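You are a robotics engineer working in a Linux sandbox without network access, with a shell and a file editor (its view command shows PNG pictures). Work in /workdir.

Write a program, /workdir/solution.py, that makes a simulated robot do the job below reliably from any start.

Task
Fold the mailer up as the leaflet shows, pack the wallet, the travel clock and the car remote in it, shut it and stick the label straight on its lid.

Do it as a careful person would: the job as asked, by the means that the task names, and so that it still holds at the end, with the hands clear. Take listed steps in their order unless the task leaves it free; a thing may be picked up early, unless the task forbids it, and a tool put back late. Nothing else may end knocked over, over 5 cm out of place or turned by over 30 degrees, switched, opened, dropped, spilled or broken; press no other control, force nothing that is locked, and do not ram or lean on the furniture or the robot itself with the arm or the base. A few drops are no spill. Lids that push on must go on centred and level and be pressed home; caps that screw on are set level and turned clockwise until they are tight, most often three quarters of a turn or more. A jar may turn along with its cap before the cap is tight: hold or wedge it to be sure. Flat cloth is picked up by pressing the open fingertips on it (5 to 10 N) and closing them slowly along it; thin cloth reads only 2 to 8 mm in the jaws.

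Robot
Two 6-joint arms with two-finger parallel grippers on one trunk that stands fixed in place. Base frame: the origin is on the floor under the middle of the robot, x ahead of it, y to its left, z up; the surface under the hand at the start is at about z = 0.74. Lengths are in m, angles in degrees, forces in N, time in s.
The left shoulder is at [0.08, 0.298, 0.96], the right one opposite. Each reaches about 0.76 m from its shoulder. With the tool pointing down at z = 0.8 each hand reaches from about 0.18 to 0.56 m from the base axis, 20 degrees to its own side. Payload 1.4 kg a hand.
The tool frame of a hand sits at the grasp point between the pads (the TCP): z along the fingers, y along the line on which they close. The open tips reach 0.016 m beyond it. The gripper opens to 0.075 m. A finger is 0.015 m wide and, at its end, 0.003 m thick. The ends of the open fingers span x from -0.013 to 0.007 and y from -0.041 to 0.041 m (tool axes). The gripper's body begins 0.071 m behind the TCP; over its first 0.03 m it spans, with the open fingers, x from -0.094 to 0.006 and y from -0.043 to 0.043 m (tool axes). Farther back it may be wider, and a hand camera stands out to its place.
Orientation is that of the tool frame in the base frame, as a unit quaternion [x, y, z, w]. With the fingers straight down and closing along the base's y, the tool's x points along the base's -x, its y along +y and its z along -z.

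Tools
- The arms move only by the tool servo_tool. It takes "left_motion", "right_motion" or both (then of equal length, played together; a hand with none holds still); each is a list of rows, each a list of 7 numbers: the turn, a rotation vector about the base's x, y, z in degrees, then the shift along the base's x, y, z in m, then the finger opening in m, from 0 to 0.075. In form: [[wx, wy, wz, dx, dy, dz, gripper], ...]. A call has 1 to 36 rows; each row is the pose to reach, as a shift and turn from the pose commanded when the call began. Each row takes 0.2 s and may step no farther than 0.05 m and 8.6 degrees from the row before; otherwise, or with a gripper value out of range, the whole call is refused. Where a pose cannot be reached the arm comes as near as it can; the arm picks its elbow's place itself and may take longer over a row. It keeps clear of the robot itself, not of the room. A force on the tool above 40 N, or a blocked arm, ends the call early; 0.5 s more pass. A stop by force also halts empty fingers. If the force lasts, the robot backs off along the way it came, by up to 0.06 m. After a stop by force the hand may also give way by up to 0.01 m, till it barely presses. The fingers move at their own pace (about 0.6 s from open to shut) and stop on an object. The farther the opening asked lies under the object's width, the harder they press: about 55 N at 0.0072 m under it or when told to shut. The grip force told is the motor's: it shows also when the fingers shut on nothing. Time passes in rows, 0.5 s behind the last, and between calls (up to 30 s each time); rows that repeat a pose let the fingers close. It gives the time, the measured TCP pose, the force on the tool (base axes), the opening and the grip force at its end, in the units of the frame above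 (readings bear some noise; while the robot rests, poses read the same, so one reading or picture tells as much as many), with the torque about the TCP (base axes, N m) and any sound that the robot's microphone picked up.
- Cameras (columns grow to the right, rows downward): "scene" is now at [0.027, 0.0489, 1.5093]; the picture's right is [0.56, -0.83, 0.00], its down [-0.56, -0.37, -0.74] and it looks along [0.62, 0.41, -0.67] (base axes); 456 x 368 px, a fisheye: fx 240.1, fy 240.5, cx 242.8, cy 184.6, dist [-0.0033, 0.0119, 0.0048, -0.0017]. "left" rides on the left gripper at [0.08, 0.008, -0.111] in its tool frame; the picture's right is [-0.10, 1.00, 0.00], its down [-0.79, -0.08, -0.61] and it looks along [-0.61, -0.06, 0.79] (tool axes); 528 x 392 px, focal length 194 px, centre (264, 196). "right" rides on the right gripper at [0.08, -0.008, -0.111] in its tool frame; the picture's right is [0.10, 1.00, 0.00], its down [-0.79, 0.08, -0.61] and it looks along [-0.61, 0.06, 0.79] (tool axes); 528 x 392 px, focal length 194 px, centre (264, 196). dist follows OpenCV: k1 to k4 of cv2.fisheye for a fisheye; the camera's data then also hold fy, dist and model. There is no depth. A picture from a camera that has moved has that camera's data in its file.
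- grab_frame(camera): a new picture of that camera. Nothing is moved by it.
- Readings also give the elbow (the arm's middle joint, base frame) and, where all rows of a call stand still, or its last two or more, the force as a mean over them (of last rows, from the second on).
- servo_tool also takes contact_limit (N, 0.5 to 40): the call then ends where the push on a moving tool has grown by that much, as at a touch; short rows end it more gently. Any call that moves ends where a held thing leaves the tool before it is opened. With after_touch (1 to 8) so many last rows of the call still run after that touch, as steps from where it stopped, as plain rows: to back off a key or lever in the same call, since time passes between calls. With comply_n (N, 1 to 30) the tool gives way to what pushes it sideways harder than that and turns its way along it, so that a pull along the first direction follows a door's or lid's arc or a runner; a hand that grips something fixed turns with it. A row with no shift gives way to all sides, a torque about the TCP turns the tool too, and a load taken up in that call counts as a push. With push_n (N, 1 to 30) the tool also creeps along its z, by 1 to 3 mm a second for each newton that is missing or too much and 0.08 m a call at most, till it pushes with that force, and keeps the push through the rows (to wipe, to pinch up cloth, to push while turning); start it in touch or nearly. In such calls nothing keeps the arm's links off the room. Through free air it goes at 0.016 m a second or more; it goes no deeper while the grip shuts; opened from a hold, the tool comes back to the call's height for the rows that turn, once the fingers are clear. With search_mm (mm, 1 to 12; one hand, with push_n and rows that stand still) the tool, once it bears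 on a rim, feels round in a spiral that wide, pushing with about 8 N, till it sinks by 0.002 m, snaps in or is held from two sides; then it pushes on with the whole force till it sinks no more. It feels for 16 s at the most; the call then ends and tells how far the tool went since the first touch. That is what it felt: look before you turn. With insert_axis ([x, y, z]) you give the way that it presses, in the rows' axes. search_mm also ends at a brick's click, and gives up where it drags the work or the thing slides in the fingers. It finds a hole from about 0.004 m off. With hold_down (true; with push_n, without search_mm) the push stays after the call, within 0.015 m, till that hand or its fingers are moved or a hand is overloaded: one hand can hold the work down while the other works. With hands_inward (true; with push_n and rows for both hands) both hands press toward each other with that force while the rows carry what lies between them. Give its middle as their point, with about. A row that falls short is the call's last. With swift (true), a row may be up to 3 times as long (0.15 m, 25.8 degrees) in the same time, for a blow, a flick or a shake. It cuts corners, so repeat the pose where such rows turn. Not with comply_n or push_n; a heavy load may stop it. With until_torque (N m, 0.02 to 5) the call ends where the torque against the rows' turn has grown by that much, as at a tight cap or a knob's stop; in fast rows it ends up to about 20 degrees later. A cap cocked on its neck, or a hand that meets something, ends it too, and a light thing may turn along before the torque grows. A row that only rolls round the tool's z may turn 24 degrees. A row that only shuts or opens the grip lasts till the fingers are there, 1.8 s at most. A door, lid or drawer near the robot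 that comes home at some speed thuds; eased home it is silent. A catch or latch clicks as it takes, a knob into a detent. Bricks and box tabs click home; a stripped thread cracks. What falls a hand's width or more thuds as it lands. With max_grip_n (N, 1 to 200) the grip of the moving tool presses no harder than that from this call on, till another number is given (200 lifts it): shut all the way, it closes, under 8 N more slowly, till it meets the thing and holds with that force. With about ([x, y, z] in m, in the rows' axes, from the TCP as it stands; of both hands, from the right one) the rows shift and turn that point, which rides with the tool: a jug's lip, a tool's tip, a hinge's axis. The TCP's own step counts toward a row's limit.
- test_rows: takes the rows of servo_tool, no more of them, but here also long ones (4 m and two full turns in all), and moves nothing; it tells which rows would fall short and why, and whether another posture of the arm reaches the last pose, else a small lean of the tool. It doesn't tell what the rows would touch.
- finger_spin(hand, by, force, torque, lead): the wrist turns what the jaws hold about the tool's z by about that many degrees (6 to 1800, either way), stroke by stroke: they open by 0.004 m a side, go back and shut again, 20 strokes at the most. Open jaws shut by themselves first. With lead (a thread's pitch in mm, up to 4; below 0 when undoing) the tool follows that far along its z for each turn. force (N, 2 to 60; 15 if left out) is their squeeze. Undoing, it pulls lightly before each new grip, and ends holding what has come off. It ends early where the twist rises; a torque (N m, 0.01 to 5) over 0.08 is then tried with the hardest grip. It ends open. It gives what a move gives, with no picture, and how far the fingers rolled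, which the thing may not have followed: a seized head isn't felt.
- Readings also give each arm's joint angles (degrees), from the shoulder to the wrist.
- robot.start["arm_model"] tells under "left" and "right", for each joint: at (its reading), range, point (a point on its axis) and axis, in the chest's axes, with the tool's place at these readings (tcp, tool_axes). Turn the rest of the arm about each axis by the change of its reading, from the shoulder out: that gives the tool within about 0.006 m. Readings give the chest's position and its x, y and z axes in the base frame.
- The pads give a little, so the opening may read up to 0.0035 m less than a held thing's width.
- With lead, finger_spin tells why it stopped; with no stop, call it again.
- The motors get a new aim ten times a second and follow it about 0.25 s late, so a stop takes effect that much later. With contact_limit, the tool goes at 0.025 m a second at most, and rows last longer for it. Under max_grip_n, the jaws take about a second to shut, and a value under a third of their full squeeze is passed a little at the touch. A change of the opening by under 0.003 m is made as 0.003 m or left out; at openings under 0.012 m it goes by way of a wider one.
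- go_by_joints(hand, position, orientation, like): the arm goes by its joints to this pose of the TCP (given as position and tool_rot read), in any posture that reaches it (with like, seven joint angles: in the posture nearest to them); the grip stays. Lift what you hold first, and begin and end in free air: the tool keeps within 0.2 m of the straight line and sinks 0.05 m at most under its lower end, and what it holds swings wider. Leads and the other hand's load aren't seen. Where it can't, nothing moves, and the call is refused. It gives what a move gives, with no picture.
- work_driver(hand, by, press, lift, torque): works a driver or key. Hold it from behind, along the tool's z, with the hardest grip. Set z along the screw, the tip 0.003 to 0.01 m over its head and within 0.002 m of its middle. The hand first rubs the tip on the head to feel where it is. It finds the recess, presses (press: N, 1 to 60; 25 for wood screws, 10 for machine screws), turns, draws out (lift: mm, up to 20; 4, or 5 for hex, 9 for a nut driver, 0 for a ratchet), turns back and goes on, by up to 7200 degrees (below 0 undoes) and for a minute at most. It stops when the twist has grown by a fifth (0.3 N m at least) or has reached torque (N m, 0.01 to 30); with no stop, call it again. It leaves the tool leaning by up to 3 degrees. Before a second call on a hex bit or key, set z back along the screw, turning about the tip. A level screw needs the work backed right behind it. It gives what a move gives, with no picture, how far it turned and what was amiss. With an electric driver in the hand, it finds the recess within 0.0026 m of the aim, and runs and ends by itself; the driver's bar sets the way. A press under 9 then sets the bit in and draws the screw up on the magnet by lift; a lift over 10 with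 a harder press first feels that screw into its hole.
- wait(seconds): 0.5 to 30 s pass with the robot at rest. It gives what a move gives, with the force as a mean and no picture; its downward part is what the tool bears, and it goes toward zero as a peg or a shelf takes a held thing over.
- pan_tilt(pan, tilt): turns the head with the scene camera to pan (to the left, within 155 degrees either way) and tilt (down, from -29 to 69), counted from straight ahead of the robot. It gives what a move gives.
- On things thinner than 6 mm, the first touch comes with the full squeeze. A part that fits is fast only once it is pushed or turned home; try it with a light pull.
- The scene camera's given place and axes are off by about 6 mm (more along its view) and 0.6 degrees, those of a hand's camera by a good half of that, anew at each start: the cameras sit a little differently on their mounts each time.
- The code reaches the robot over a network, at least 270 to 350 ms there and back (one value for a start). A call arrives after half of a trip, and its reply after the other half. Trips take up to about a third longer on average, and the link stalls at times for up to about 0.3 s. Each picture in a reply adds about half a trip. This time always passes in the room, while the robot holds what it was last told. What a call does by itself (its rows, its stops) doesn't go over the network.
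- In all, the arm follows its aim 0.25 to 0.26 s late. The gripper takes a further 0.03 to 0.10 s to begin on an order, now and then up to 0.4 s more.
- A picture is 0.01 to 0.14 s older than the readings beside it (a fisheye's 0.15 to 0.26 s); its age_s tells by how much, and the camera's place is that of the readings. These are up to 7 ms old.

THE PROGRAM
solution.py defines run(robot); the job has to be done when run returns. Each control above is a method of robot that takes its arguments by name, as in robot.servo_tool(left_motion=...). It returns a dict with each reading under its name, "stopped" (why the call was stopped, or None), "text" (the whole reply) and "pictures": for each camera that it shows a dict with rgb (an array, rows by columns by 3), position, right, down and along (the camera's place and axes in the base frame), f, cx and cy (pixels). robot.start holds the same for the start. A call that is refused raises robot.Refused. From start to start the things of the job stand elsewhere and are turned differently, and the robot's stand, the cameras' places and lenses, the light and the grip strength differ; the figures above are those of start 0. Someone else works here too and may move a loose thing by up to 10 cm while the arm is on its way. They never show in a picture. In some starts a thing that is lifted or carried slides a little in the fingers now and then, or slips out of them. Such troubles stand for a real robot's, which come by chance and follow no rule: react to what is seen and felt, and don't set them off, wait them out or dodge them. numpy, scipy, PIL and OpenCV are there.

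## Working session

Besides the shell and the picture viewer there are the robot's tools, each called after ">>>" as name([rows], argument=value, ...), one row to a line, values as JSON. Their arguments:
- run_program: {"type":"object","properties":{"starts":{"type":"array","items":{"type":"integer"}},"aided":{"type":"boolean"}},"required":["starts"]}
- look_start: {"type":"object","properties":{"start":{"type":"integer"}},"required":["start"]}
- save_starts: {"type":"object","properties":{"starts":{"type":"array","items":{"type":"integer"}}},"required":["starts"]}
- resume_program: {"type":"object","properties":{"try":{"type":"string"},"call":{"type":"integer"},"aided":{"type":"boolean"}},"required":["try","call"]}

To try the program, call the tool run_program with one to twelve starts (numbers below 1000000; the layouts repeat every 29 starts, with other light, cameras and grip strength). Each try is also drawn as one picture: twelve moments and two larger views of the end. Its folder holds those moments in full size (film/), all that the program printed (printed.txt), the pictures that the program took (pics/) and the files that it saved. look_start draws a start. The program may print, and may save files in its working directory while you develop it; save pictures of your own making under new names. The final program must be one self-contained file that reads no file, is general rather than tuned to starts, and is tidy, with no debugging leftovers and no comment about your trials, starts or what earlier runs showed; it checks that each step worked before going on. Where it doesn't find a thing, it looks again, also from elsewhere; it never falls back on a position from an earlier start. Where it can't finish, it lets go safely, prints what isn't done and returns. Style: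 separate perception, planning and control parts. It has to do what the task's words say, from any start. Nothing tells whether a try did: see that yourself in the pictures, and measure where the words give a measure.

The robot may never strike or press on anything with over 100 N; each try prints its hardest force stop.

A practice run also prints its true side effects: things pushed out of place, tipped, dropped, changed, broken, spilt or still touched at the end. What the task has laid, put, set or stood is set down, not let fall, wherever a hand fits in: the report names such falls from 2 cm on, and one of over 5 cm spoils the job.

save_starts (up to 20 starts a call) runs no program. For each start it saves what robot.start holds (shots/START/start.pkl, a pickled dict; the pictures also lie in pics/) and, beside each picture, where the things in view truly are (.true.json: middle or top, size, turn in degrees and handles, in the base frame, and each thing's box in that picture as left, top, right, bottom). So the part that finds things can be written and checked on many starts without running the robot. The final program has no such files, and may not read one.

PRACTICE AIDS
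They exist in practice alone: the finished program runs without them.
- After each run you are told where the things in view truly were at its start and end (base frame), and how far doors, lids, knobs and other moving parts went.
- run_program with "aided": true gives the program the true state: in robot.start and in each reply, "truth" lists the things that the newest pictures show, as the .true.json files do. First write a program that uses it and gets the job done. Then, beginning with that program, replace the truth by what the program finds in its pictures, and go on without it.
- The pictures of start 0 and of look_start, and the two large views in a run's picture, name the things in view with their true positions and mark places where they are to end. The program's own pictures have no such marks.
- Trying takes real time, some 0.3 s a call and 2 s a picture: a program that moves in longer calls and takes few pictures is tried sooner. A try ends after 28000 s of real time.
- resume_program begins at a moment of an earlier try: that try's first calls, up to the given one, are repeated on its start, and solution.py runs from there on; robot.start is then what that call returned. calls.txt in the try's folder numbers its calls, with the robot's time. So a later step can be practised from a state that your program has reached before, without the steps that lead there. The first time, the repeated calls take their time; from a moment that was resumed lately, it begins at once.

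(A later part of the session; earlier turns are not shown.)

View /workdir/runs/132_start131/film.png

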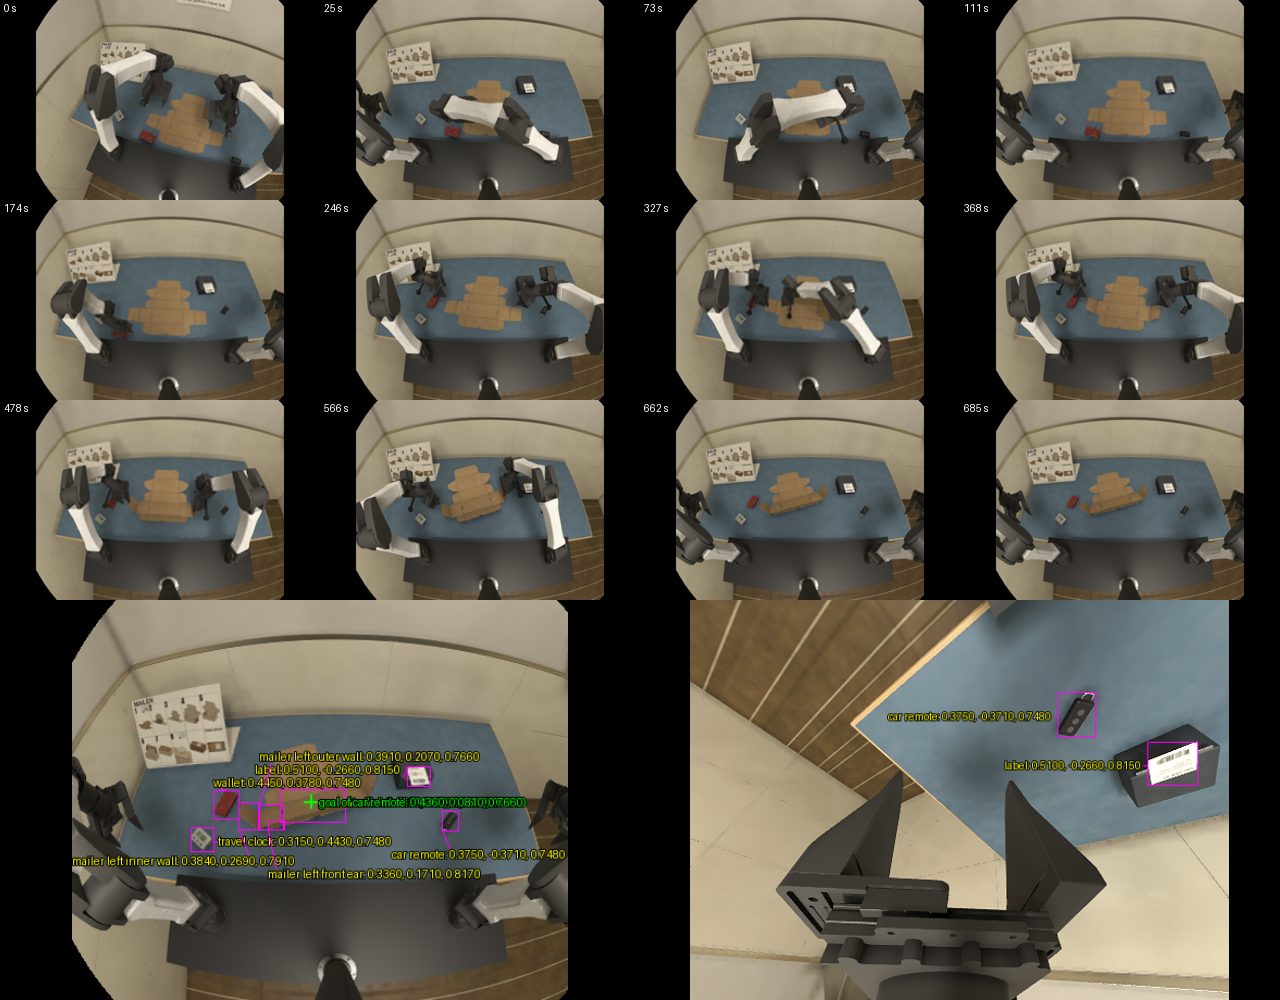

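```bash
cd /workdir; cat src/5_job.py
```

```text
# ======================================================================================================================
# The job
# ======================================================================================================================

class Worker:
    """What all steps share: doing manoeuvres on the mailer, looking at it and trying again."""

    def __init__(self, robot):
        self.world = World()
        self.rig = Rig(robot, self.world)
        self.hands, self.poses, self.folds = self.rig.hands, self.world.poses, self.world.folds
        self.eyes = Eyes(self.rig, self.world)
        self.planner = Planner(self.world, self.hands)
        self.holds = {}                     # for each hand that holds the mailer, the mailer's pose as that hand has it

    def go_on(self, plans):
        plans = {side: placed(aims, side, self.holds.get(side, self.poses['mailer'])) for side, aims in plans.items()}
        if len(plans) == 1:
            self.rig.follow(*plans.popitem())
        else:
            self.rig.move(plans)

    def do(self, plans):
        for side, aims in plans.items():
            self.rig.travel(side, aims[0].for_side(side).placed(self.poses['mailer']))
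        self.go_on({side: aims[1:] for side, aims in plans.items()})

    def hold(self, plans):
        self.do(plans)
        self.holds.update({side: self.poses['mailer'] for side in plans})

    def release(self, plans):
        self.go_on({side: aims[-2::-1] for side, aims in plans.items()})
        for side in plans:
            del self.holds[side]

    def let_go(self, side, hold, folds):
        """Ends a hold, after which some folds are expected to spring to other angles, and looks."""
        if side in self.holds:
            self.release({side: hold})
            self.folds.update(folds)
            self.look()

    def slide(self, holds, stage):
        """The hands that hold the mailer at these waypoints take it to its place for a stage."""
        if not self.planner.is_placed(stage):
            for side in set(SIDES) - set(holds):
                self.go_to(side, parked(side))
            start = self.poses['mailer']
            route = poses_between(start, start + pose_change(start, self.planner.places[stage]))
            self.rig.move({side: [aim.for_side(side).placed(pose) for pose in route] for side, aim in holds.items()})
            self.poses['mailer'] = route[-1]
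            self.holds.update({side: route[-1] for side in holds})

    def go_to(self, side, aim):
        if np.linalg.norm(self.hands[side].aim.tool[1] - aim.tool[1]) > 25:
            self.rig.travel(side, aim)

    def park(self):
        for side in SIDES:
            self.go_to(side, parked(side))

    def look(self, scans=None):
        """Measures the mailer with all cameras, if need be again with the free hands out of the way."""
        for where, least in ((self.planner.watch_point, 0.6), (parked, 0.6), (self.planner.watch_point, 0.45)):
            for side in SIDES:
                if side not in self.holds:
                    self.go_to(side, where(side))
            if self.eyes.track_mailer(self.eyes.pictures('scene', *SIDES), scans or {}, least):
                return
        raise Trouble('the mailer is not to be made out')

    def back_off(self):
        """Gets the hands free of what they touch, last the one that holds the mailer."""
        for side in sorted(SIDES, key=lambda side: side in self.holds):
            hand = self.hands[side]
            middles, radii = hand.spheres()
            room = min(clearance(middles, radii, self.world.obstacles()), (middles[:, 2] - radii).min())
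            if hand.adrift or len(hand.load) or room < 10:
                with contextlib.suppress(Trouble):
                    self.rig.withdraw(side)
        self.holds.clear()

    def attempt(self, step, *arguments):
        """Does a step, and gets the hands free if it is interrupted. Tells whether it ran through."""
        try:
            step(*arguments)
            return True
        except Trouble as trouble:
            print(f'Interrupted: {trouble}.')
            self.back_off()
            return False

    def insist(self, step):
        """Does a step, and if it breaks down takes it up once more from what the cameras show."""
        if not self.attempt(step):
            if self.planner.places:
                self.look()
            step()

    def until(self, done, step, check, failure, tries=4):
        """Repeats a step, which is told how often it has been tried, and a check, till it has worked."""
        for count in range(tries):
            if done():
                return
            self.attempt(step, count)
            check()
        if not done():
            raise Trouble(failure)

    def crease(self, name, least, step, scan, tries=4):
        """Repeats a step till a fold stands at an angle at least."""
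        def check():
            self.world.loose.add(name)
            self.look({name: scan})

        self.until(lambda: self.folds[name] >= least, step, check, f'the {name} panel does not stay folded', tries)


class Preparer(Worker):
    """Finding the things, making room and bringing the blank to where it is folded."""

    HEAD_POSES = ((0, 60), (25, 52), (-25, 52))

    def survey(self):
        self.park()
        self.rig.turn_head(*self.HEAD_POSES[0])
        picture, = self.eyes.pictures('scene')
        self.world.table = find_table(picture)
        self.world.leaflet = find_leaflet(picture, self.world)
        self.look_round('mailer', self.eyes.find_blank, picture)
        self.locate_feeder(picture)
        self.locate(*ITEM_SIZES)

    def look_round(self, name, find, picture):
        """Finds a thing in the picture, or else in new ones with the head turned. One that got hidden is not lost."""
        found = find(picture)
        if found is None:
            self.park()
            for head in self.HEAD_POSES:
                self.rig.turn_head(*head)
                if (found := find(*self.eyes.pictures('scene'))) is not None:
                    break
            self.rig.turn_head(*self.HEAD_POSES[0])
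        if found is not None:
            self.poses[name] = found
        elif name not in self.poses:
            raise Trouble(f'the {name} is not to be seen')

    def locate(self, *names):
        """Finds items, with the hands out of the way."""
        self.park()
        picture, = self.eyes.pictures('scene')
        for name in names:
            self.look_round(name, partial(self.eyes.find_item, name), picture)

    def locate_feeder(self, picture):
        self.look_round('label', self.eyes.find_feeder, picture)
        self.poses['feeder'] = self.poses['label']

    def calibrate(self):
        """Measures the errors of the arms and the cameras from views of the flat blank."""
        self.eyes.calibration.placings.append(self.poses['mailer'])
        self.eyes.calibrate('scene')
        for side in SIDES:
            seen = 0
            for view in itertools.chain(self.planner.calibration_views(side), self.planner.calibration_views(side, 14)):
                if not self.attempt(self.rig.travel, side, view):
                    continue
                self.eyes.notice_shift()
                seen += self.eyes.calibrate(side)
                if seen == 8:
                    break
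            if seen < 5:
                raise Trouble(f'the {NAME[side]} hand does not see the blank')
            self.go_to(side, parked(side))
        self.eyes.calibrate('scene')
        self.locate_feeder(*self.eyes.pictures('scene'))

    def pick_up(self, name, leads):
        """Takes up an item, if some grasp has room, and gives that grasp."""
        self.locate(name)
        for _ in range(5):
            choices = self.planner.grasps(name, self.poses[name], leads, self.world.obstacles(but=(name,)))
            if not choices:
                return None
            side, lead, turn = choices[0]
            hand, planned = self.hands[side], self.poses[name]
            self.rig.travel(side, take_up(grasp(name, lead).placed(planned + [0, 0, turn]))[0])
            if self.eyes.close_up(name, side):
                if np.linalg.norm(pose_change(planned, self.poses[name]) * [1, 1, 2]) > 35:
                    self.park()             # the grasp is chosen anew, for what the nearer camera shows
                    continue
                *close, lift = take_up(grasp(name, lead).placed(self.poses[name] + [0, 0, turn]))
                self.rig.move({side: close})
                if is_gripped(name, hand.width):
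                    hand.load = load_of(name, lead)
                    self.rig.move({side: [lift]})
                    return side, lead, turn
                self.rig.withdraw(side)
            self.locate(name)
        raise Trouble(f'the {name} cannot be taken up')

    def carry(self, name, side, aims):
        """Takes the item in a hand to the first waypoint, and sets it down by the others."""
        hand = self.hands[side]
        self.rig.travel(side, aims[0], but=(name,), pace=25)
        if not is_gripped(name, hand.width):
            raise Trouble(f'the {name} has slipped out of the jaws')
        hand.load = NOTHING
        self.rig.move({side: aims[1:]})

    def draw_near(self, name):
        """Rakes in an item that no grasp can get at."""
        side, axes, end = self.planner.raking(name)
        planned = self.poses[name]
        self.rig.travel(side, rake(axes, planned, end)[0].but(dwell=2))
        if self.eyes.close_up(name, side):
            self.rig.move({side: rake(axes, self.poses[name], end)})
            self.poses[name] = end
        self.go_to(side, parked(side))

    def put_aside(self, name, space):
        """Moves an item to where it is out of the way and can be taken up for packing."""
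        for _ in range(5):
            if choice := self.pick_up(name, ANY_LEAD):
                break
            self.draw_near(name)
        else:
            raise Trouble(f'the {name} is out of reach')
        side, lead, turn = choice
        pose = self.planner.resting_place(name, side, lead, turn, space)
        self.carry(name, side, put_down(grasp(name, lead).placed(pose), ITEM_SIZES[name][0]))
        self.poses[name] = pose
        self.go_to(side, parked(side))

    def clear_the_way(self, stage, route=()):
        """Puts aside the items that lie in the way of the work from a stage on, and of the blank's route."""
        stages = list(self.planner.stages)
        space = self.planner.work_space(stages[stages.index(stage):], route)
        self.locate(*ITEM_SIZES)
        for name in sorted(ITEM_SIZES, key=lambda name: -abs(self.poses[name][1])):
            self.until(lambda: clearance(*space, self.world.shape(name)) > 14, lambda _: self.put_aside(name, space),
                       lambda: self.locate(name), f'the {name} lies in the way')

    def fetch_far_items(self):
        """Brings in what is beyond the jaws' reach, while the box is not yet in the way of that."""
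        self.locate(*ITEM_SIZES)
        for name in ITEM_SIZES:
            if not self.planner.grasps(name, self.poses[name], ANY_LEAD, self.world.furniture()):
                space = self.planner.work_space(self.planner.stages, self.planner.blank_route())
                self.attempt(self.put_aside, name, space)

    def place_blank(self):
        def stroke(_):
            route = self.planner.blank_route()
            self.clear_the_way('prise', route)
            plans, end = self.planner.drag_stroke(route)
            for side, aims in plans.items():
                self.rig.travel(side, aims[0])
            self.rig.move({side: aims[1:] for side, aims in plans.items()})
            self.poses['mailer'] = end

        self.planner.plan_places()
        self.fetch_far_items()
        self.until(partial(self.planner.is_placed, 'prise'), stroke, self.look, 'the blank is not in its place', 12)


class Job(Preparer):
    """The steps of the leaflet."""

    def raise_inner_walls(self):
        """They are the handles by which the blank is held."""
        def prise(side, attempt):
            hold = {-side: hold_far_outer_wall(16 + 2 * attempt)}
            self.hold(hold)
            self.do({side: prise_inner_wall(8 + 1.2 * attempt)})
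            self.release(hold)

        self.clear_the_way('prise')
        self.look()
        for side in SIDES:
            self.crease(part(side, 'inner'), 30, lambda attempt: prise(side, attempt), range(0, 75, 4), 5)

    def take_inner_walls(self, stage):
        """Both hands hold the blank by the upright inner walls, at its place for a stage."""
        self.go_on({side: [on_inner_wall(90, press=2)] for side in self.holds})
        self.hold({side: hold_inner_wall(self.folds[part(side, 'inner')]) for side in SIDES if side not in self.holds})
        self.slide({side: on_inner_wall(90, press=1) for side in SIDES}, stage)

    def anchor_blank(self, upright=90):
        """The right hand alone goes on holding the blank down, which would otherwise rock back on its lid."""
        self.go_on({RIGHT: [on_inner_wall(ANCHORED, press=2), on_inner_wall(ANCHORED, press=12, dwell=1)]})
        self.release({LEFT: hold_inner_wall(50, upright)})
        self.folds['right inner'] = ANCHORED

    def break_long_creases(self):
        def tilt(wall):
            lead = TILTS[wall][1]
            self.take_inner_walls(wall)
            for side in SIDES:
                self.go_on({side: regrip_inner_wall(0, lead)})
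            self.go_on({side: tilt_base(wall) for side in SIDES})
            for side in SIDES:
                self.go_on({side: regrip_inner_wall(lead, 0)})
            self.anchor_blank()

        def move(_):
            self.take_inner_walls('walls')
            self.anchor_blank()

        self.clear_the_way('front')
        self.look()
        for wall in TILTS:
            self.crease(wall, 20, lambda _: tilt(wall), range(0, 60, 4))
        self.until(lambda: self.planner.is_placed('walls'), move, self.look, 'the blank does not get to its place')

    def raise_long_walls(self):
        def push(manoeuvre, wall, count):
            if RIGHT not in self.holds:
                self.hold({side: hold_inner_wall(self.folds[part(side, 'inner')], ANCHORED) for side in SIDES})
                self.slide({side: on_inner_wall(ANCHORED, press=1) for side in SIDES}, 'walls')
                self.anchor_blank(ANCHORED)
                self.look()
            self.do({LEFT: manoeuvre(self.folds[wall], 149 + min(count, 2))})

        self.world.loose.add('lid')
        for manoeuvre, wall in ((push_back_wall, 'back'), (push_front_wall, 'front')):
            self.crease(wall, 75, partial(push, manoeuvre, wall), range(20, 104, 4))
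        self.let_go(RIGHT, hold_inner_wall(50, ANCHORED, 12), {'right inner': 52})

    def hold_front(self, side, stage):
        """A hand holds the box by its front wall, at its place for a stage."""
        if side not in self.holds:
            hold = hold_front_wall(self.folds['front'])
            self.hold({side: hold[:-1]})
            self.slide({side: hold_front_wall(90, 1)[-1]}, stage)
            self.go_on({side: hold[-1:]})
            self.folds['front'] = 90
            self.look()

    def under_tuck(self, side, aims):
        """A hand does a manoeuvre while the other holds the box down by the tuck flap."""
        self.hold({-side: hold_tuck(self.folds['back'], self.folds['lid'])})
        self.do({side: aims})
        self.release({-side: hold_tuck()})

    def place_box(self, stage):
        def move(_):
            self.hold_front(LEFT, stage)
            self.release({LEFT: hold_front_wall(90)})

        self.until(lambda: self.planner.is_placed(stage), move, self.look, 'the box does not get to its place')

    def held(self, side, aims):
        """A hand does a manoeuvre on its side of the box while the other holds the front wall."""
        self.hold_front(-side, NAME[side])
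        self.do({side: aims})

    def fold_ears(self, side):
        """Till a side is built, the back wall would give way under its ear, and is held by way of the tuck flap."""
        def back_ear(count):
            if wall_is_free and -side not in self.holds:
                self.hold({-side: hold_tuck(self.folds['back'], self.folds['lid'], 9, 10)})
                self.folds.update({'back': 89, 'lid': 9})
                self.look()
            elif not wall_is_free:
                self.hold_front(-side, NAME[side])
            self.do({side: fold_back_ear(148 + 3 * count)})

        wall_is_free = self.folds[part(-side, 'outer')] < 90
        if wall_is_free:
            self.place_box(NAME[side])
        self.crease(part(side, 'back ear'), 60, back_ear, range(0, 104, 6))
        if wall_is_free:
            self.let_go(-side, hold_tuck(87, 6, 9), {'back': 82, 'lid': 6})
        self.crease(part(side, 'front ear'), 60, lambda count: self.held(side, fold_front_ear(143 + 3 * count)),
                    range(0, 104, 6))

    def roll_side_in(self, side):
        """Rolls the side wall over the ears and presses it till its tabs click into the base."""
        outer, top, inner = (part(side, name) for name in ('outer', 'top', 'inner'))

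        def hoist(_):
            if 2 * self.folds['back'] + self.folds['lid'] > 175:
                self.held(side, push_lid_back(self.folds['back'], self.folds['lid']))
                self.folds['lid'] = -5
            self.held(side, hoist_side(self.folds[inner]))

        def roll(_):
            self.crease(outer, 22, hoist, range(0, 70, 4), 3)
            self.held(side, roll_side() + seat_palm())
            self.folds.update({outer: 55, top: 40, inner: 75})
            hold = hold_front_wall(90)
            if self.folds['back'] < 84:     # the ear of a wall that leans back would prop the roll up
                self.release({-side: hold})
                self.hold({-side: hold_tuck(self.folds['back'], self.folds['lid'])})
                hold = hold_tuck(86, 3)
            for press, gap in zip(np.linspace(30, 36, 9), itertools.cycle((9.4, 9.1, 9.7))):
                if self.rig.clicks == clicks:
                    self.go_on({side: press_roll(press, gap)})
            self.go_on({side: leave_roll()})
            self.release({-side: hold})

        def check():
            if self.rig.clicks == clicks:
                self.look({outer: range(0, 94, 4), inner: range(40, 110, 4)})

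        clicks = self.rig.clicks
        self.until(lambda: self.rig.clicks > clicks, roll, check, f'the {NAME[side]} side does not latch', 3)
        self.world.loose -= {name for name in PANELS if name.startswith(NAME[side])}
        self.folds.update({name: 90 for name in (outer, top, inner, part(side, 'front ear'), part(side, 'back ear'))},
                          front=88, back=87)
        self.look()

    def build_side(self, side):
        if self.folds[part(side, 'outer')] < 90:
            self.clear_the_way(NAME[side])
            self.look()
            self.fold_ears(side)
            self.roll_side_in(side)

    def pack(self, name):
        def put_in(_):
            self.place_box('pack')
            choice = self.pick_up(name, PACKING[name][2])
            if choice:
                side, lead, _ = choice
                self.carry(name, side, [aim.placed(self.poses['mailer']) for aim in put_in_box(name, lead)])
            else:
                self.put_aside(name, self.planner.work_space(['pack'], ()))

        def check():
            self.look()
            if self.eyes.sees_in_box(name):
                del self.poses[name]

        self.until(lambda: name not in self.poses, put_in, check, f'the {name} does not get into the box', 6)

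    def fold_wings(self):
        self.place_box('shut')
        for side in SIDES:
            self.crease(part(side, 'wing'), 76, lambda count: self.under_tuck(side, fold_wing(151 + 4 * count)),
                        range(0, 110, 4))

    def shut_lid(self):
        def close(_):
            self.hold({RIGHT: hold_tuck(self.folds['back'], self.folds['lid'])})
            self.hold({LEFT: hold_wing(self.folds['left wing'])})
            self.go_on({RIGHT: crease_tuck() + fold_tuck()})
            del self.holds[RIGHT]
            self.rig.trim(RIGHT, frame(self.poses['mailer'])[0].T[1:])
            self.go_on({RIGHT: [clasp_lid(0, wider, wider / 14).but(dwell=1) for wider in (36, 28, 20, 15, 10, 5, 0)]})
            self.go_on({LEFT: leave_wing()})
            self.holds.clear()
            self.go_on({RIGHT: lower_lid()})
            self.rig.trim(RIGHT, np.eye(3)[2:])
            self.go_on({RIGHT: press_lid_home()})
            self.folds.update({'lid': 90, 'tuck': 90, **both('wing', 90)})

        self.crease('lid', 80, close, range(0, 94, 3), 1)

    def take_label(self):
        def peel(_):
            aims = peel_label(self.planner.pinch)
            self.rig.travel(RIGHT, aims[0].placed(self.poses['label']))
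            self.eyes.close_up('label', RIGHT)
            self.rig.move({RIGHT: placed(aims, RIGHT, self.poses['label'])})

        def check():
            if not self.eyes.close_up('label', RIGHT):
                del self.poses['label']
                self.hands[RIGHT].load = LABEL_LOAD

        self.until(lambda: 'label' not in self.poses, peel, check, 'the label does not come off its feeder')

    def lay_label(self):
        """One hand lays the label on the lid, and the other pins it there while the first lets go."""
        self.take_label()
        self.do({RIGHT: lay_label(self.planner.pinch)})
        self.hands[RIGHT].load = NOTHING
        self.hold({LEFT: pin_label()})
        self.go_on({RIGHT: leave_label(self.planner.pinch)})
        self.release({LEFT: pin_label()})
        self.look()

    def locate_stuck_label(self):
        for where in (self.planner.watch_point, parked):
            for side in SIDES:
                self.go_to(side, where(side))
            label = self.eyes.find_stuck_label(self.eyes.pictures('scene', *SIDES))
            if label is not None:
                return label
        raise Trouble('the label is not on the lid')

    def press_label_on(self):
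        aims = placed(press_label(), LEFT, self.locate_stuck_label())
        self.go_to(RIGHT, parked(RIGHT))
        self.rig.travel(LEFT, aims[0])
        self.rig.move({LEFT: aims})

    def inspect(self):
        self.look({'lid': range(0, 94, 3)})
        skew = wrap(self.locate_stuck_label()[2] - self.poses['mailer'][2])
        if self.folds['lid'] < 80 or abs(skew) > 6:
            raise Trouble(f'the lid stands at {self.folds["lid"]:.0f} degrees, the label is {skew:.0f} degrees askew')
        print(f'The mailer is packed and shut. Its label lies within {np.ceil(abs(skew)):.0f} degrees of straight.')

    def steps(self):
        return [('find the things', self.survey),
                ('measure the arms', self.calibrate),
                ('lay the blank straight', self.place_blank),
                ('raise the inner walls', self.raise_inner_walls),
                ('break the long creases', self.break_long_creases),
                ('raise the long walls', self.raise_long_walls),
                *((f'build the {NAME[side]} side', partial(self.build_side, side)) for side in SIDES),
                *((f'pack the {name}', partial(self.pack, name)) for name in PACKING),
                ('fold the wings', self.fold_wings),
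                ('shut the lid', self.shut_lid),
                ('lay the label on the lid', self.lay_label),
                ('press the label on', self.press_label_on),
                ('see that the lid is shut and the label straight', self.inspect)]


def run(robot):
    job = Job(robot)
    steps = job.steps()
    try:
        while steps:
            job.insist(steps[0][1])
            del steps[0]
    except Exception as trouble:            # whatever it is, the hands have to let go
        print(f'Giving up: {trouble}. Not done: {", ".join(title for title, _ in steps)}.')
    try:
        job.back_off()
        job.park()
    except (Trouble, robot.Refused) as trouble:
        print(f'The hands are not parked: {trouble}.')
```

```bash
cd /workdir; sed -n 1,430p src/3_planning.py
```

```text
# ======================================================================================================================
# Planning
# ======================================================================================================================

def stance(forward, lean=0, yaw=0, heading=0):
    """Tool axes. With all angles 0 the fingers point down and close along x, and the camera is toward -y. The tool is
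    turned by yaw, leant to +x, its tips are swung to +y, and the whole is turned by heading."""
    return rot(Z, heading) @ rot(X, forward) @ rot(Y, lean) @ rot(Z, yaw + 90) @ np.diag([-1., 1, -1])


class Aim:
    """A waypoint of a hand: where a point of the tool is to be, the tool's axes, the opening and the force to exert.

    The tool's point lies between the tips, or on the inner face of finger 1 or -1, edge toward the camera and depth
    behind the tips. The way to it is made at pace mm a row, and it is held for dwell rows. Where a waypoint has a
    stay, the force is corrected till the point is really there, and kept up for so many seconds.
    """

    def __init__(self, point, axes, grip=0, force=(0, 0, 0), finger=0, edge=0, depth=0, pace=10, dwell=0):
        self.point, self.axes, self.grip = np.array(point, float), axes, grip
        self.force = np.array(force, float)
        self.at = np.array([edge, finger * grip / 2, 16 - depth], float)
        self.pace, self.dwell, self.stay = pace, dwell, 0

    def but(self, **changes):
        changed = copy.copy(self)
        changed.__dict__.update(changes)
        return changed

    def shifted(self, shift, **changes):
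        return self.but(point=self.point + shift, **changes)

    def for_side(self, side):
        """The same waypoint for the right hand, and its mirror image for the left."""
        mirror, swap = np.array([side, 1, 1]), np.array([1, side, 1])
        return self.but(point=mirror * self.point, axes=mirror[:, None] * self.axes * swap, at=swap * self.at,
                        force=mirror * self.force)

    def moved(self, R, t):
        return self.but(point=apply(R, self.point) + t, axes=R @ self.axes, force=apply(R, self.force))

    def placed(self, pose):
        return self.moved(*frame(pose))

    def drawn_back(self, distance, **changes):
        return self.shifted(-distance * self.axes[..., 2], **changes)

    @property
    def tool(self):
        return self.axes, self.point - apply(self.axes, self.at)


def placed(aims, side, pose):
    return [aim.for_side(side).placed(pose) for aim in aims]


def pose_change(start, end):
    change = np.array(end, float) - start
    change[..., 2] = wrap(change[..., 2])
    return change


def poses_between(start, end):
    return np.linspace(start, end, 2 + int(np.linalg.norm((end - start) * POSE_WEIGHTS) / 20))[1:]


def parked(side):
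    return Aim((200, -500 * side, 265), stance(12, 0, 10 * side, -90 - 50 * side), 75, dwell=2)


def sweep(make, start, stop, step=5, pace=10, dwell=0):
    """The waypoints that a function makes for evenly spaced values."""
    values = np.linspace(start, stop, int(np.ceil(abs(stop - start) / step)) + 1)
    return [make(value).but(pace=pace, dwell=dwell * (value == stop)) for value in values]


def overfold(make, start, peak, pace, stay=2):
    """The waypoints that push a fold to a peak past its place, as it springs back, and give its crease time to set."""
    *way, last = sweep(make, start, peak, pace=pace, dwell=3)
    return [*way, last.but(stay=stay)]


# ---- Room and routes -------------------------------------------------------------------------------------------------

def clearance(middles, radii, shape):
    """How far sets of spheres keep from a shape."""
    return np.min([(solid.distance((middles - t) @ R) - radii).min(-1) for solid, R, t in shape], axis=0)


def room_for(arm, aim, obstacles):
    """The room (mm) that waypoints leave to the obstacles and the joints' ends, and the motors' aim to the trunk."""
    q = arm.solve(*aim.tool)
    pushed = q + arm.GIVE * arm.torques(arm.links(q), aim.point, aim.force)
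    spheres, told = arm.spheres(q, aim.grip), Arm(arm.side).spheres(arm.to_motors(pushed), aim.grip)
    return np.min([3 * arm.slack(q), 3 * arm.slack(pushed), clearance(*spheres, obstacles), arm.own_room(*spheres),
                   2 * (clearance(*told, TRUNK) - arm.caution)], axis=0)


def is_off_table(aim):
    R, p = aim.tool
    return (Arm.HAND[:, :3] @ R[Z] + p[Z] - Arm.HAND[:, 3]).min() > 12


def find_route(start, goal, samples, room, weights, margin):
    """The shortest way over sample points on which room() keeps a margin, or what it has near the two ends."""
    ends = np.array([start, goal], float)
    allowed = np.minimum(room(ends) - 2, margin)

    def free(points):
        return room(points) >= np.minimum(margin, (allowed + 0.12 * cdist(points * weights, ends * weights)).min(1))

    def passable(a, b):
        return free(np.linspace(a, b, 3 + int(np.linalg.norm((b - a) * weights) / 12))).all()

    if passable(*ends):
        return ends
    nodes = np.vstack([ends, samples[free(samples)]])
    lengths = cdist(nodes * weights, nodes * weights) + 250
    checked = set()
    for _ in range(600):
        _, previous = dijkstra(lengths, indices=1, return_predecessors=True)
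        if previous[0] < 0:
            break
        route = [0]
        while route[-1] != 1:
            route.append(previous[route[-1]])
        for a, b in zip(route, route[1:]):
            if (a, b) not in checked and not passable(nodes[a], nodes[b]):
                lengths[a, b] = lengths[b, a] = np.inf
                break
            checked.add((a, b))
        else:
            return nodes[route]
    return None


def arm_route(hand, goal, grip, obstacles, other):
    """Joint angles by way of which a hand gets to a goal, clear of the obstacles, the table and the other arm."""
    other_middles, other_radii = other.spheres()

    def room(q):
        middles, radii = hand.arm.spheres(q, grip, hand.load)
        apart = cdist(middles.reshape(-1, 3), other_middles).reshape(*middles.shape[:2], -1) - other_radii
        return np.min([clearance(middles, radii, obstacles), (middles[..., 2] - radii).min(1), 8 * hand.arm.slack(q),
                       (apart.min(2) - radii).min(1), hand.arm.own_room(middles, radii)], axis=0)

    random = np.random.default_rng(0)
    for margin, scatter in ((22, 14), (14, 22), (8, 10), (3, 18)):
        share = np.clip(random.uniform(-0.3, 1.3, (400, 1)), 0, 1)
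        strays = random.normal(0, scatter, (400, 6)) * random.uniform(0.3, 1.3, (400, 1))
        samples = hand.q + share * (goal - hand.q) + strays
        route = find_route(hand.q, goal, samples, room, np.array([7, 7, 6, 3.5, 3.5, 1.5]), margin)
        if route is not None:
            return route
    raise Trouble('a hand finds no free way')


# ---- Manoeuvres ------------------------------------------------------------------------------------------------------
# Each is a list of waypoints in the mailer's frame, written for the right hand. It begins in free air. A hold ends
# holding and is left by running it backward; the others end in free air.

def drag(side, points):
    """In the world's frame: a fingertip presses on the blank and goes through points, and on for what it loses."""
    def axes(x):
        return stance(ramp(x, [230, 450, 620], [-10, 10, 40]), 18 * side, side * ramp(x, [230, 330], [50, 0]), -90)

    ways = unit(np.diff(points, axis=0, prepend=points[:1]))
    aims = [Aim(p + [0, 0, BOARD], axes(p[0]), force=3.5 * way - [0, 0, 5], pace=12) for p, way in zip(points, ways)]
    down, up = aims[0].but(force=np.zeros(3)), aims[-1].shifted(6 * ways[-1], force=np.zeros(3))
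    return [down.shifted((0, 0, 40)), down, *aims, aims[-1].shifted(8 * ways[-1], dwell=2),
            up.but(force=aims[0].force), up, up.shifted((0, 0, 40))]


def hold_far_outer_wall(press=16):
    def down(z):
        return Aim((-142, 10, z), stance(10, 35), edge=5)

    return [down(50), down(3), down(3).but(force=np.array([-3., 0, -press]), dwell=1)]


def prise_inner_wall(push=8):
    """A fingertip bears on the cut edge of the flat inner wall and takes it up by friction."""
    def edge(x, z, inward=0, down=0, **timing):
        return Aim((x, -22, z), stance(10, 10), 25, (-inward, 0, -down), finger=-1, edge=5, **timing)

    def arc(angle, radius=70.2, effort=1):
        c, s = cs(angle)
        along, across = effort * ramp(angle, [30, 70], [push, 4]), effort * min(1.7, 0.16 * angle)
        return Aim((176 + radius * c, -22, 0.5 + radius * s), stance(10, 10 + 0.1 * angle), 25,
                   (-along * c - across * s, 0, across * c - along * s), finger=-1, edge=5)

    return [edge(256, 60), edge(256, 10), edge(256, 1), edge(256, 1, 0, 1.5, dwell=1), edge(249, 0, 2, 1.5, pace=3),
            edge(246, 0, 4, 3, pace=3, dwell=1), edge(246, 0, push, 3, dwell=4),
            *sweep(arc, 4, 40, 4, pace=4), *sweep(arc, 45, 100, pace=6, dwell=3),
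            arc(100, effort=0), arc(100, 95, 0), Aim((215, -22, 115), stance(10, 10), 25, pace=15)]


def on_inner_wall(angle, forward=0, grip=0, radius=48, press=0, tilt=0, shift=(0, 0, 0), **timing):
    """The jaws round the inner wall, with the base tilted about its front (tilt > 0) or back hinge."""
    c, s = cs(angle)
    hinge, T = np.array([0, -49 if tilt > 0 else 49, 1.5]), rot(X, tilt)
    point = T @ ([175 + radius * c, 0, 2 + radius * s] - hinge) + hinge + shift
    return Aim(point, T @ rot(Y, 90 - angle) @ stance(forward), grip, (0, 0, -press), depth=16, **timing)


def hold_inner_wall(angle, upright=90, press=2):
    at, steep = on_inner_wall, min(angle + 14, upright - 2)
    return [at(steep, grip=50, radius=110), at(steep, grip=50, dwell=2), at(steep, dwell=4),
            *sweep(lambda a: at(a, press=2), steep + 2, upright), at(upright, press=press, dwell=1)]


ANCHORED = 72                                                 # the inner wall's angle as it holds the blank down
TILTS = {'front': (80, -18, 1.0), 'back': (-75, 55, 1.2)}     # the tilt, the hands' lead and the slide per degree


def regrip_inner_wall(before, after):
    return [on_inner_wall(90, before, dwell=1), on_inner_wall(90, before, 12, dwell=2),
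            on_inner_wall(90, after, 12, dwell=2), on_inner_wall(90, after, dwell=3)]


def tilt_base(wall):
    """Both hands tip the base over a long wall's hinge, which breaks that crease."""
    peak, lead, slide = TILTS[wall]

    def at(tilt, press):
        return on_inner_wall(90, lead, press=press, tilt=tilt, shift=(0, slide * tilt, 0))

    return [at(0, 0), *sweep(lambda t: at(t, 5), peak / 16, peak, dwell=3),
            *sweep(lambda t: at(t, 2), peak * 15 / 16, 0)]


def push_front_wall(angle, peak):
    """The shut fingertips push the front wall over from behind."""
    x, axes = -50, stance(18, 15, 90)

    def at(a, effort=1, off=0):
        c, s = cs(a)
        force = effort * ramp(a, [40, 80, 145], [0.5, 3, 3.5])
        if a < 90:
            return Aim((x, -52 - 72 * c - 1.5 * s - off, 72 * s - 13.5), axes, force=(0, force, 0))
        return Aim((x, -49 - 57 * c - 4.5 * s, 1.5 + 57 * s - 3 * c), axes, force=(0, force * s, force * c))

    first = at(angle, 0, 15)
    return [first.shifted((35, 0, 85 - first.point[2])), first, at(angle, 0), *overfold(at, angle + 5, peak, 6, 6),
            *sweep(lambda a: at(a, 0), peak - 5, 70, 10), Aim((x + 35, -90, 130), axes, pace=20)]


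def push_back_wall(angle, peak):
    """One finger, reaching in from the side behind the lid, pushes lid and back wall over."""
    def at(a, effort=1, x=62, off=0):
        c, s = cs(a)
        normal = np.array([0, -s, c])
        along = stance(ramp(a, [35, 90, 130, 155], [40, 0, 5, -8]), ramp(a, [35, 90, 145], [55, 55, 35]))[:, 2]
        closing = np.array([0, -cs(min(a, 135))[1], cs(min(a, 135))[0]])
        closing = unit(closing - along * (along @ closing))
        gap = 1.5 + off + (83 - x) * max(0, -along @ normal) / abs(along[0])
        return Aim(np.array([x, 49 + 192 * c, 1.5 + 192 * s]) - gap * normal,
                   np.stack([np.cross(closing, along), closing, along], 1),
                   50, effort * ramp(a, [35, 80, 145], [0.3, 1.2, 1.3]) * normal, finger=-1)

    return [at(angle, 0, 125, 16), at(angle, 0, off=16), at(angle, 0), *overfold(at, angle + 5, peak, 12, 10),
            *sweep(lambda a: at(a, 0), peak - 5, 80, pace=15), at(80, 0, off=20), at(80, 0, 170, 20).but(pace=20)]


def hold_front_wall(angle, press=16):
    """The jaws come down wide and well to the front, as the wrist would otherwise land on the tuck flap."""
    def at(a, grip, up=0, down=0, **timing):
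        (c, s), out = cs(a), max(grip / 2 - 13, 0)
        return Aim((38 + up / 2, -49 - (32 + up) * c - out * s, 1.5 + (32 + up) * s - out * c),
                   rot(X, 90 - a) @ stance(0, 28, 90), grip, (0, 0, -down), **timing)

    return [at(angle, 64, 110, pace=20), at(angle, 64, dwell=1), at(angle, 26, dwell=2), at(angle, 0, dwell=3),
            at(90, 0, down=min(press, 4)), at(90, 0, down=press, dwell=1)]


def shut_tips():
    """Points on the skin of the shut fingers, in the tool's axes and counted from their tips."""
    depth = np.arange(0, 50, 1.5)
    front, back = np.interp(depth, [0, 56], [-7, -52]), np.interp(depth, [0, 76], [6, 10])
    thickness = np.interp(depth, [0, 20, 40, 55], [3, 7, 12, 18])
    return np.concatenate([np.stack([x, k * thickness, -depth], 1)
                           for x in (front, back, (front + back) / 2) for k in (1, -1)])


def behind_panel(name, folds, spot, axes, force, off):
    """The shut fingers just touching a panel's outer face near a spot of the flat blank."""
    R, t = panel_frames(folds)[name]
    skin = shut_tips() @ axes.T @ R
    outline = np.float32(PANELS[name].solid.outline)
    over = np.array([cv2.pointPolygonTest(outline, tuple(map(float, p)), False) > 0 for p in skin[:, :2] + spot])
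    over[0] = True
    return Aim(R @ [*spot, -skin[over, 2].max() - off] + t, axes, force=force * R[:, 2])


def fold_front_ear(peak):
    """The shut fingers push the ear round from behind, while the other hand holds its wall."""
    def at(a, effort=1, up=38, off=0):
        axes = stance(*(ramp(a, [0, 60, 150], ys) for ys in ([28, 32, 25], [30, 30, 52], [-45, -45, -25])))
        return behind_panel('right front ear', {'front': 90, 'right front ear': a}, (132, -49 - up), axes,
                            effort * ramp(a, [0, 15, 150], [0, 1.8, 2.8]), off)

    return [at(0, up=100, off=15), at(0, off=12), *overfold(at, 5, peak, 5),
            *sweep(lambda a: at(a, 0), peak - 8, 70, 10), at(70, 0, up=100, off=10)]


def fold_back_ear(peak):
    """The same under the lid's wing."""
    def at(a, effort=1, off=0):
        heading, lean, yaw = (ramp(a, [0, 60, 150], ys) for ys in ([5, -62, -73], [50, 50, 37], [14, 15, 0]))
        return behind_panel('right back ear', {'back': 90, 'right back ear': a}, (128, 94),
                            stance(0, lean, yaw, heading), effort * ramp(a, [0, 15, 150], [0, 2, 2.8]), off)

    back = sweep(lambda a: at(a, 0), peak - 8, 70, 10)
    return [at(0, off=14).drawn_back(50), at(0, off=14).but(dwell=1), *overfold(at, 5, peak, 5),
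            *back, back[-1].drawn_back(80)]


def push_lid_back(wall, lid):
    """The shut fingertips bend the upright lid back, so that its wing is out of the side's way."""
    def at(bend, off=0, force=0, **timing):
        R, t = panel_frames({'back': wall, 'lid': bend})['lid']
        return Aim(R @ [60, 195, BOARD + 3 + off] + t, stance(50, 30, 90), force=-force * R[:, 2], **timing)

    return [at(lid, 45), at(lid, 5), at(-24, force=3.5, pace=6, dwell=6), at(lid, 45)]


def hoist_side(inner):
    """The jaws take the inner wall and draw the outer wall up by it, which breaks the outer wall's crease."""
    def at(outer, fold, grip=0, push=0, radius=48, **timing):
        (c, s), (c2, s2) = cs(outer), cs(outer + fold)
        return Aim((98 + 77 * c + radius * c2, 0, 2 + 77 * s + radius * s2), rot(Y, 90 - outer - fold) @ stance(35),
                   grip, (-push * c, 0, -push * s), depth=16, **timing)

    return [at(0, inner, 30, radius=110), at(0, inner, 30, dwell=2), at(0, inner, dwell=3),
            *sweep(lambda a: at(0, a), inner + 3, 80), *sweep(lambda a: at(a, 80), 5, 20),
            *sweep(lambda a: at(a, 100 - a, push=3), 25, 70, dwell=3),
            *sweep(lambda a: at(a, ramp(a, [35, 65], [50, 35])), 65, 35),
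            at(35, 50, 30, dwell=3), at(35, 50, 30, radius=110, pace=20)]


def on_roll(z, grip, press=0, **timing):
    """The palm on the rolled-over side, a finger each side of it."""
    return Aim((96, -32, z), stance(44), grip, (0, 0, -press), edge=8, depth=76, **timing)


def roll_side():
    """The open jaws catch outer and inner wall as a V, stand it up and close it."""
    def fork(x, z, lean, grip=75, force=(0, 0, 0), y=5, **timing):
        return Aim((x, y, z), rot(Y, lean) @ stance(36), grip, force, finger=1, **timing)

    def vee(outer, fold, height, push):
        up, inward = cs(outer), cs(outer + 90)
        top = [98, 1.5] + 72 * up + 6 * cs(outer + ramp(fold, [105, 170], [12, 55]))
        inner_tip = top + 48 * cs(outer + fold) + 2 * cs(outer + fold - 90)
        across = [98, 1.5] + height * up - 1.5 * inward - inner_tip
        return fork(*inner_tip, -bearing(*across), np.hypot(*across), (push * inward[0], 0, push * inward[1]),
                    ramp(fold, [105, 170], [5, 10]))

    return [fork(200, 150, 30, 20), fork(197, 90, 30, 20, pace=20, dwell=2), fork(170, 94, 40, 45, pace=6),
            fork(134, 97, 50, force=(-1, 0, 0), pace=6), fork(112, 83, 50, force=(-1, 0, -1), pace=6, dwell=2),
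            vee(45, 105, 66, 1).but(pace=6, dwell=4),
            *sweep(lambda a: vee(a, ramp(a, [45, 65], [105, 98]), ramp(a, [45, 70], [66, 55]), 2), 50, 90,
                   pace=5, dwell=2),
            *sweep(lambda f: vee(90, f, ramp(f, [100, 165], [55, 29]), 1), 105, 165, pace=4, dwell=3),
            on_roll(88, 16, dwell=3)]


def seat_palm():
    return [on_roll(84, 16), on_roll(76, 16, pace=5), on_roll(75, 16, 8, pace=5, dwell=2)]


def press_roll(press, gap):
    """The jaws, all but shut on the roll, keep the tabs over their slots as the palm presses, then let it slide."""
    return [on_roll(73, 14, 9), on_roll(73, gap, 9, dwell=4),
            on_roll(73, gap, press, dwell=6), on_roll(73, 14, press, dwell=6)]


def leave_roll():
    return [on_roll(73, 26, 12, dwell=1), on_roll(78, 26, dwell=1), on_roll(90, 26),
            on_roll(170, 26, pace=20).shifted((0, -28, 0))]


def on_tuck(grip, press=0, up=0, angle=0, **timing):
    c, s = cs(angle)
    return Aim((45 + up, 49 - (32 + up) * s, 167.5 + (32 + up) * c), rot(X, angle) @ stance(0, 50, 90), grip,
               (0, 0, -press), **timing)


def hold_tuck(wall=90, lid=0, bend=0, press=8):
    """The jaws take the tuck flap where it is, stand the back wall upright, with a bend in the lid, and press down."""
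    def at(aim, *angles):
        (R0, t0), (R, t) = (panel_frames({'back': a, 'lid': b})['lid'] for a, b in ((90, 0), angles))
        return aim.moved(R @ R0.T, t - R @ R0.T @ t0).but(force=aim.force)

    return [*(at(aim, wall, lid) for aim in (on_tuck(30, up=50, pace=20), on_tuck(30, dwell=3), on_tuck(0, dwell=3))),
            at(on_tuck(0, 3), 90, bend), at(on_tuck(0, press, dwell=1), 90, bend)]


def fold_wing(peak):
    def at(a, effort=1, out=48, up=55, off=0):
        marks = [0, 40, 100, 160]
        axes = stance(0, ramp(a, marks, [42, 48, 52, 65]), 30, ramp(a, marks, [-22, -25, -30, -50]))
        return behind_panel('right wing', {'back': 90, 'right wing': a}, (87 + out, 120 + up), axes,
                            effort * ramp(a, [0, 15, 160], [0, 3.5, 3]), off)

    return [Aim((210, 70, 170), stance(0, 45, 30, -25)), at(0, 0, 90, off=20).but(pace=20),
            at(0, 0, off=12).but(pace=20), *overfold(at, 5, peak, 6),
            *sweep(lambda a: at(a, 0), peak - 10, 80, 10), at(80, 0, off=20), at(80, 0, up=120, off=70)]


def on_wing(angle, grip=0, press=0):
    c, s = cs(angle)
    return Aim((87 + 42 * c, 49 - 42 * s, 124.5), rot(Z, 90 - angle) @ stance(55), grip, (0, 0, -press), dwell=2)


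def hold_wing(angle):
    """The jaws take the wing where it is and swing it out, clear of the tuck flap's way."""
    wide = on_wing(angle, 25)
    return [wide.drawn_back(90, dwell=0, pace=20), wide, on_wing(angle), on_wing(78, press=2)]


def leave_wing():
    """The wing is swung back in, so that it goes down inside the side."""
    loose = on_wing(92, 9)
    return [on_wing(92), loose, loose.drawn_back(40, dwell=0), on_wing(70, 9).drawn_back(90, dwell=0, pace=20)]


def crease_tuck():
```

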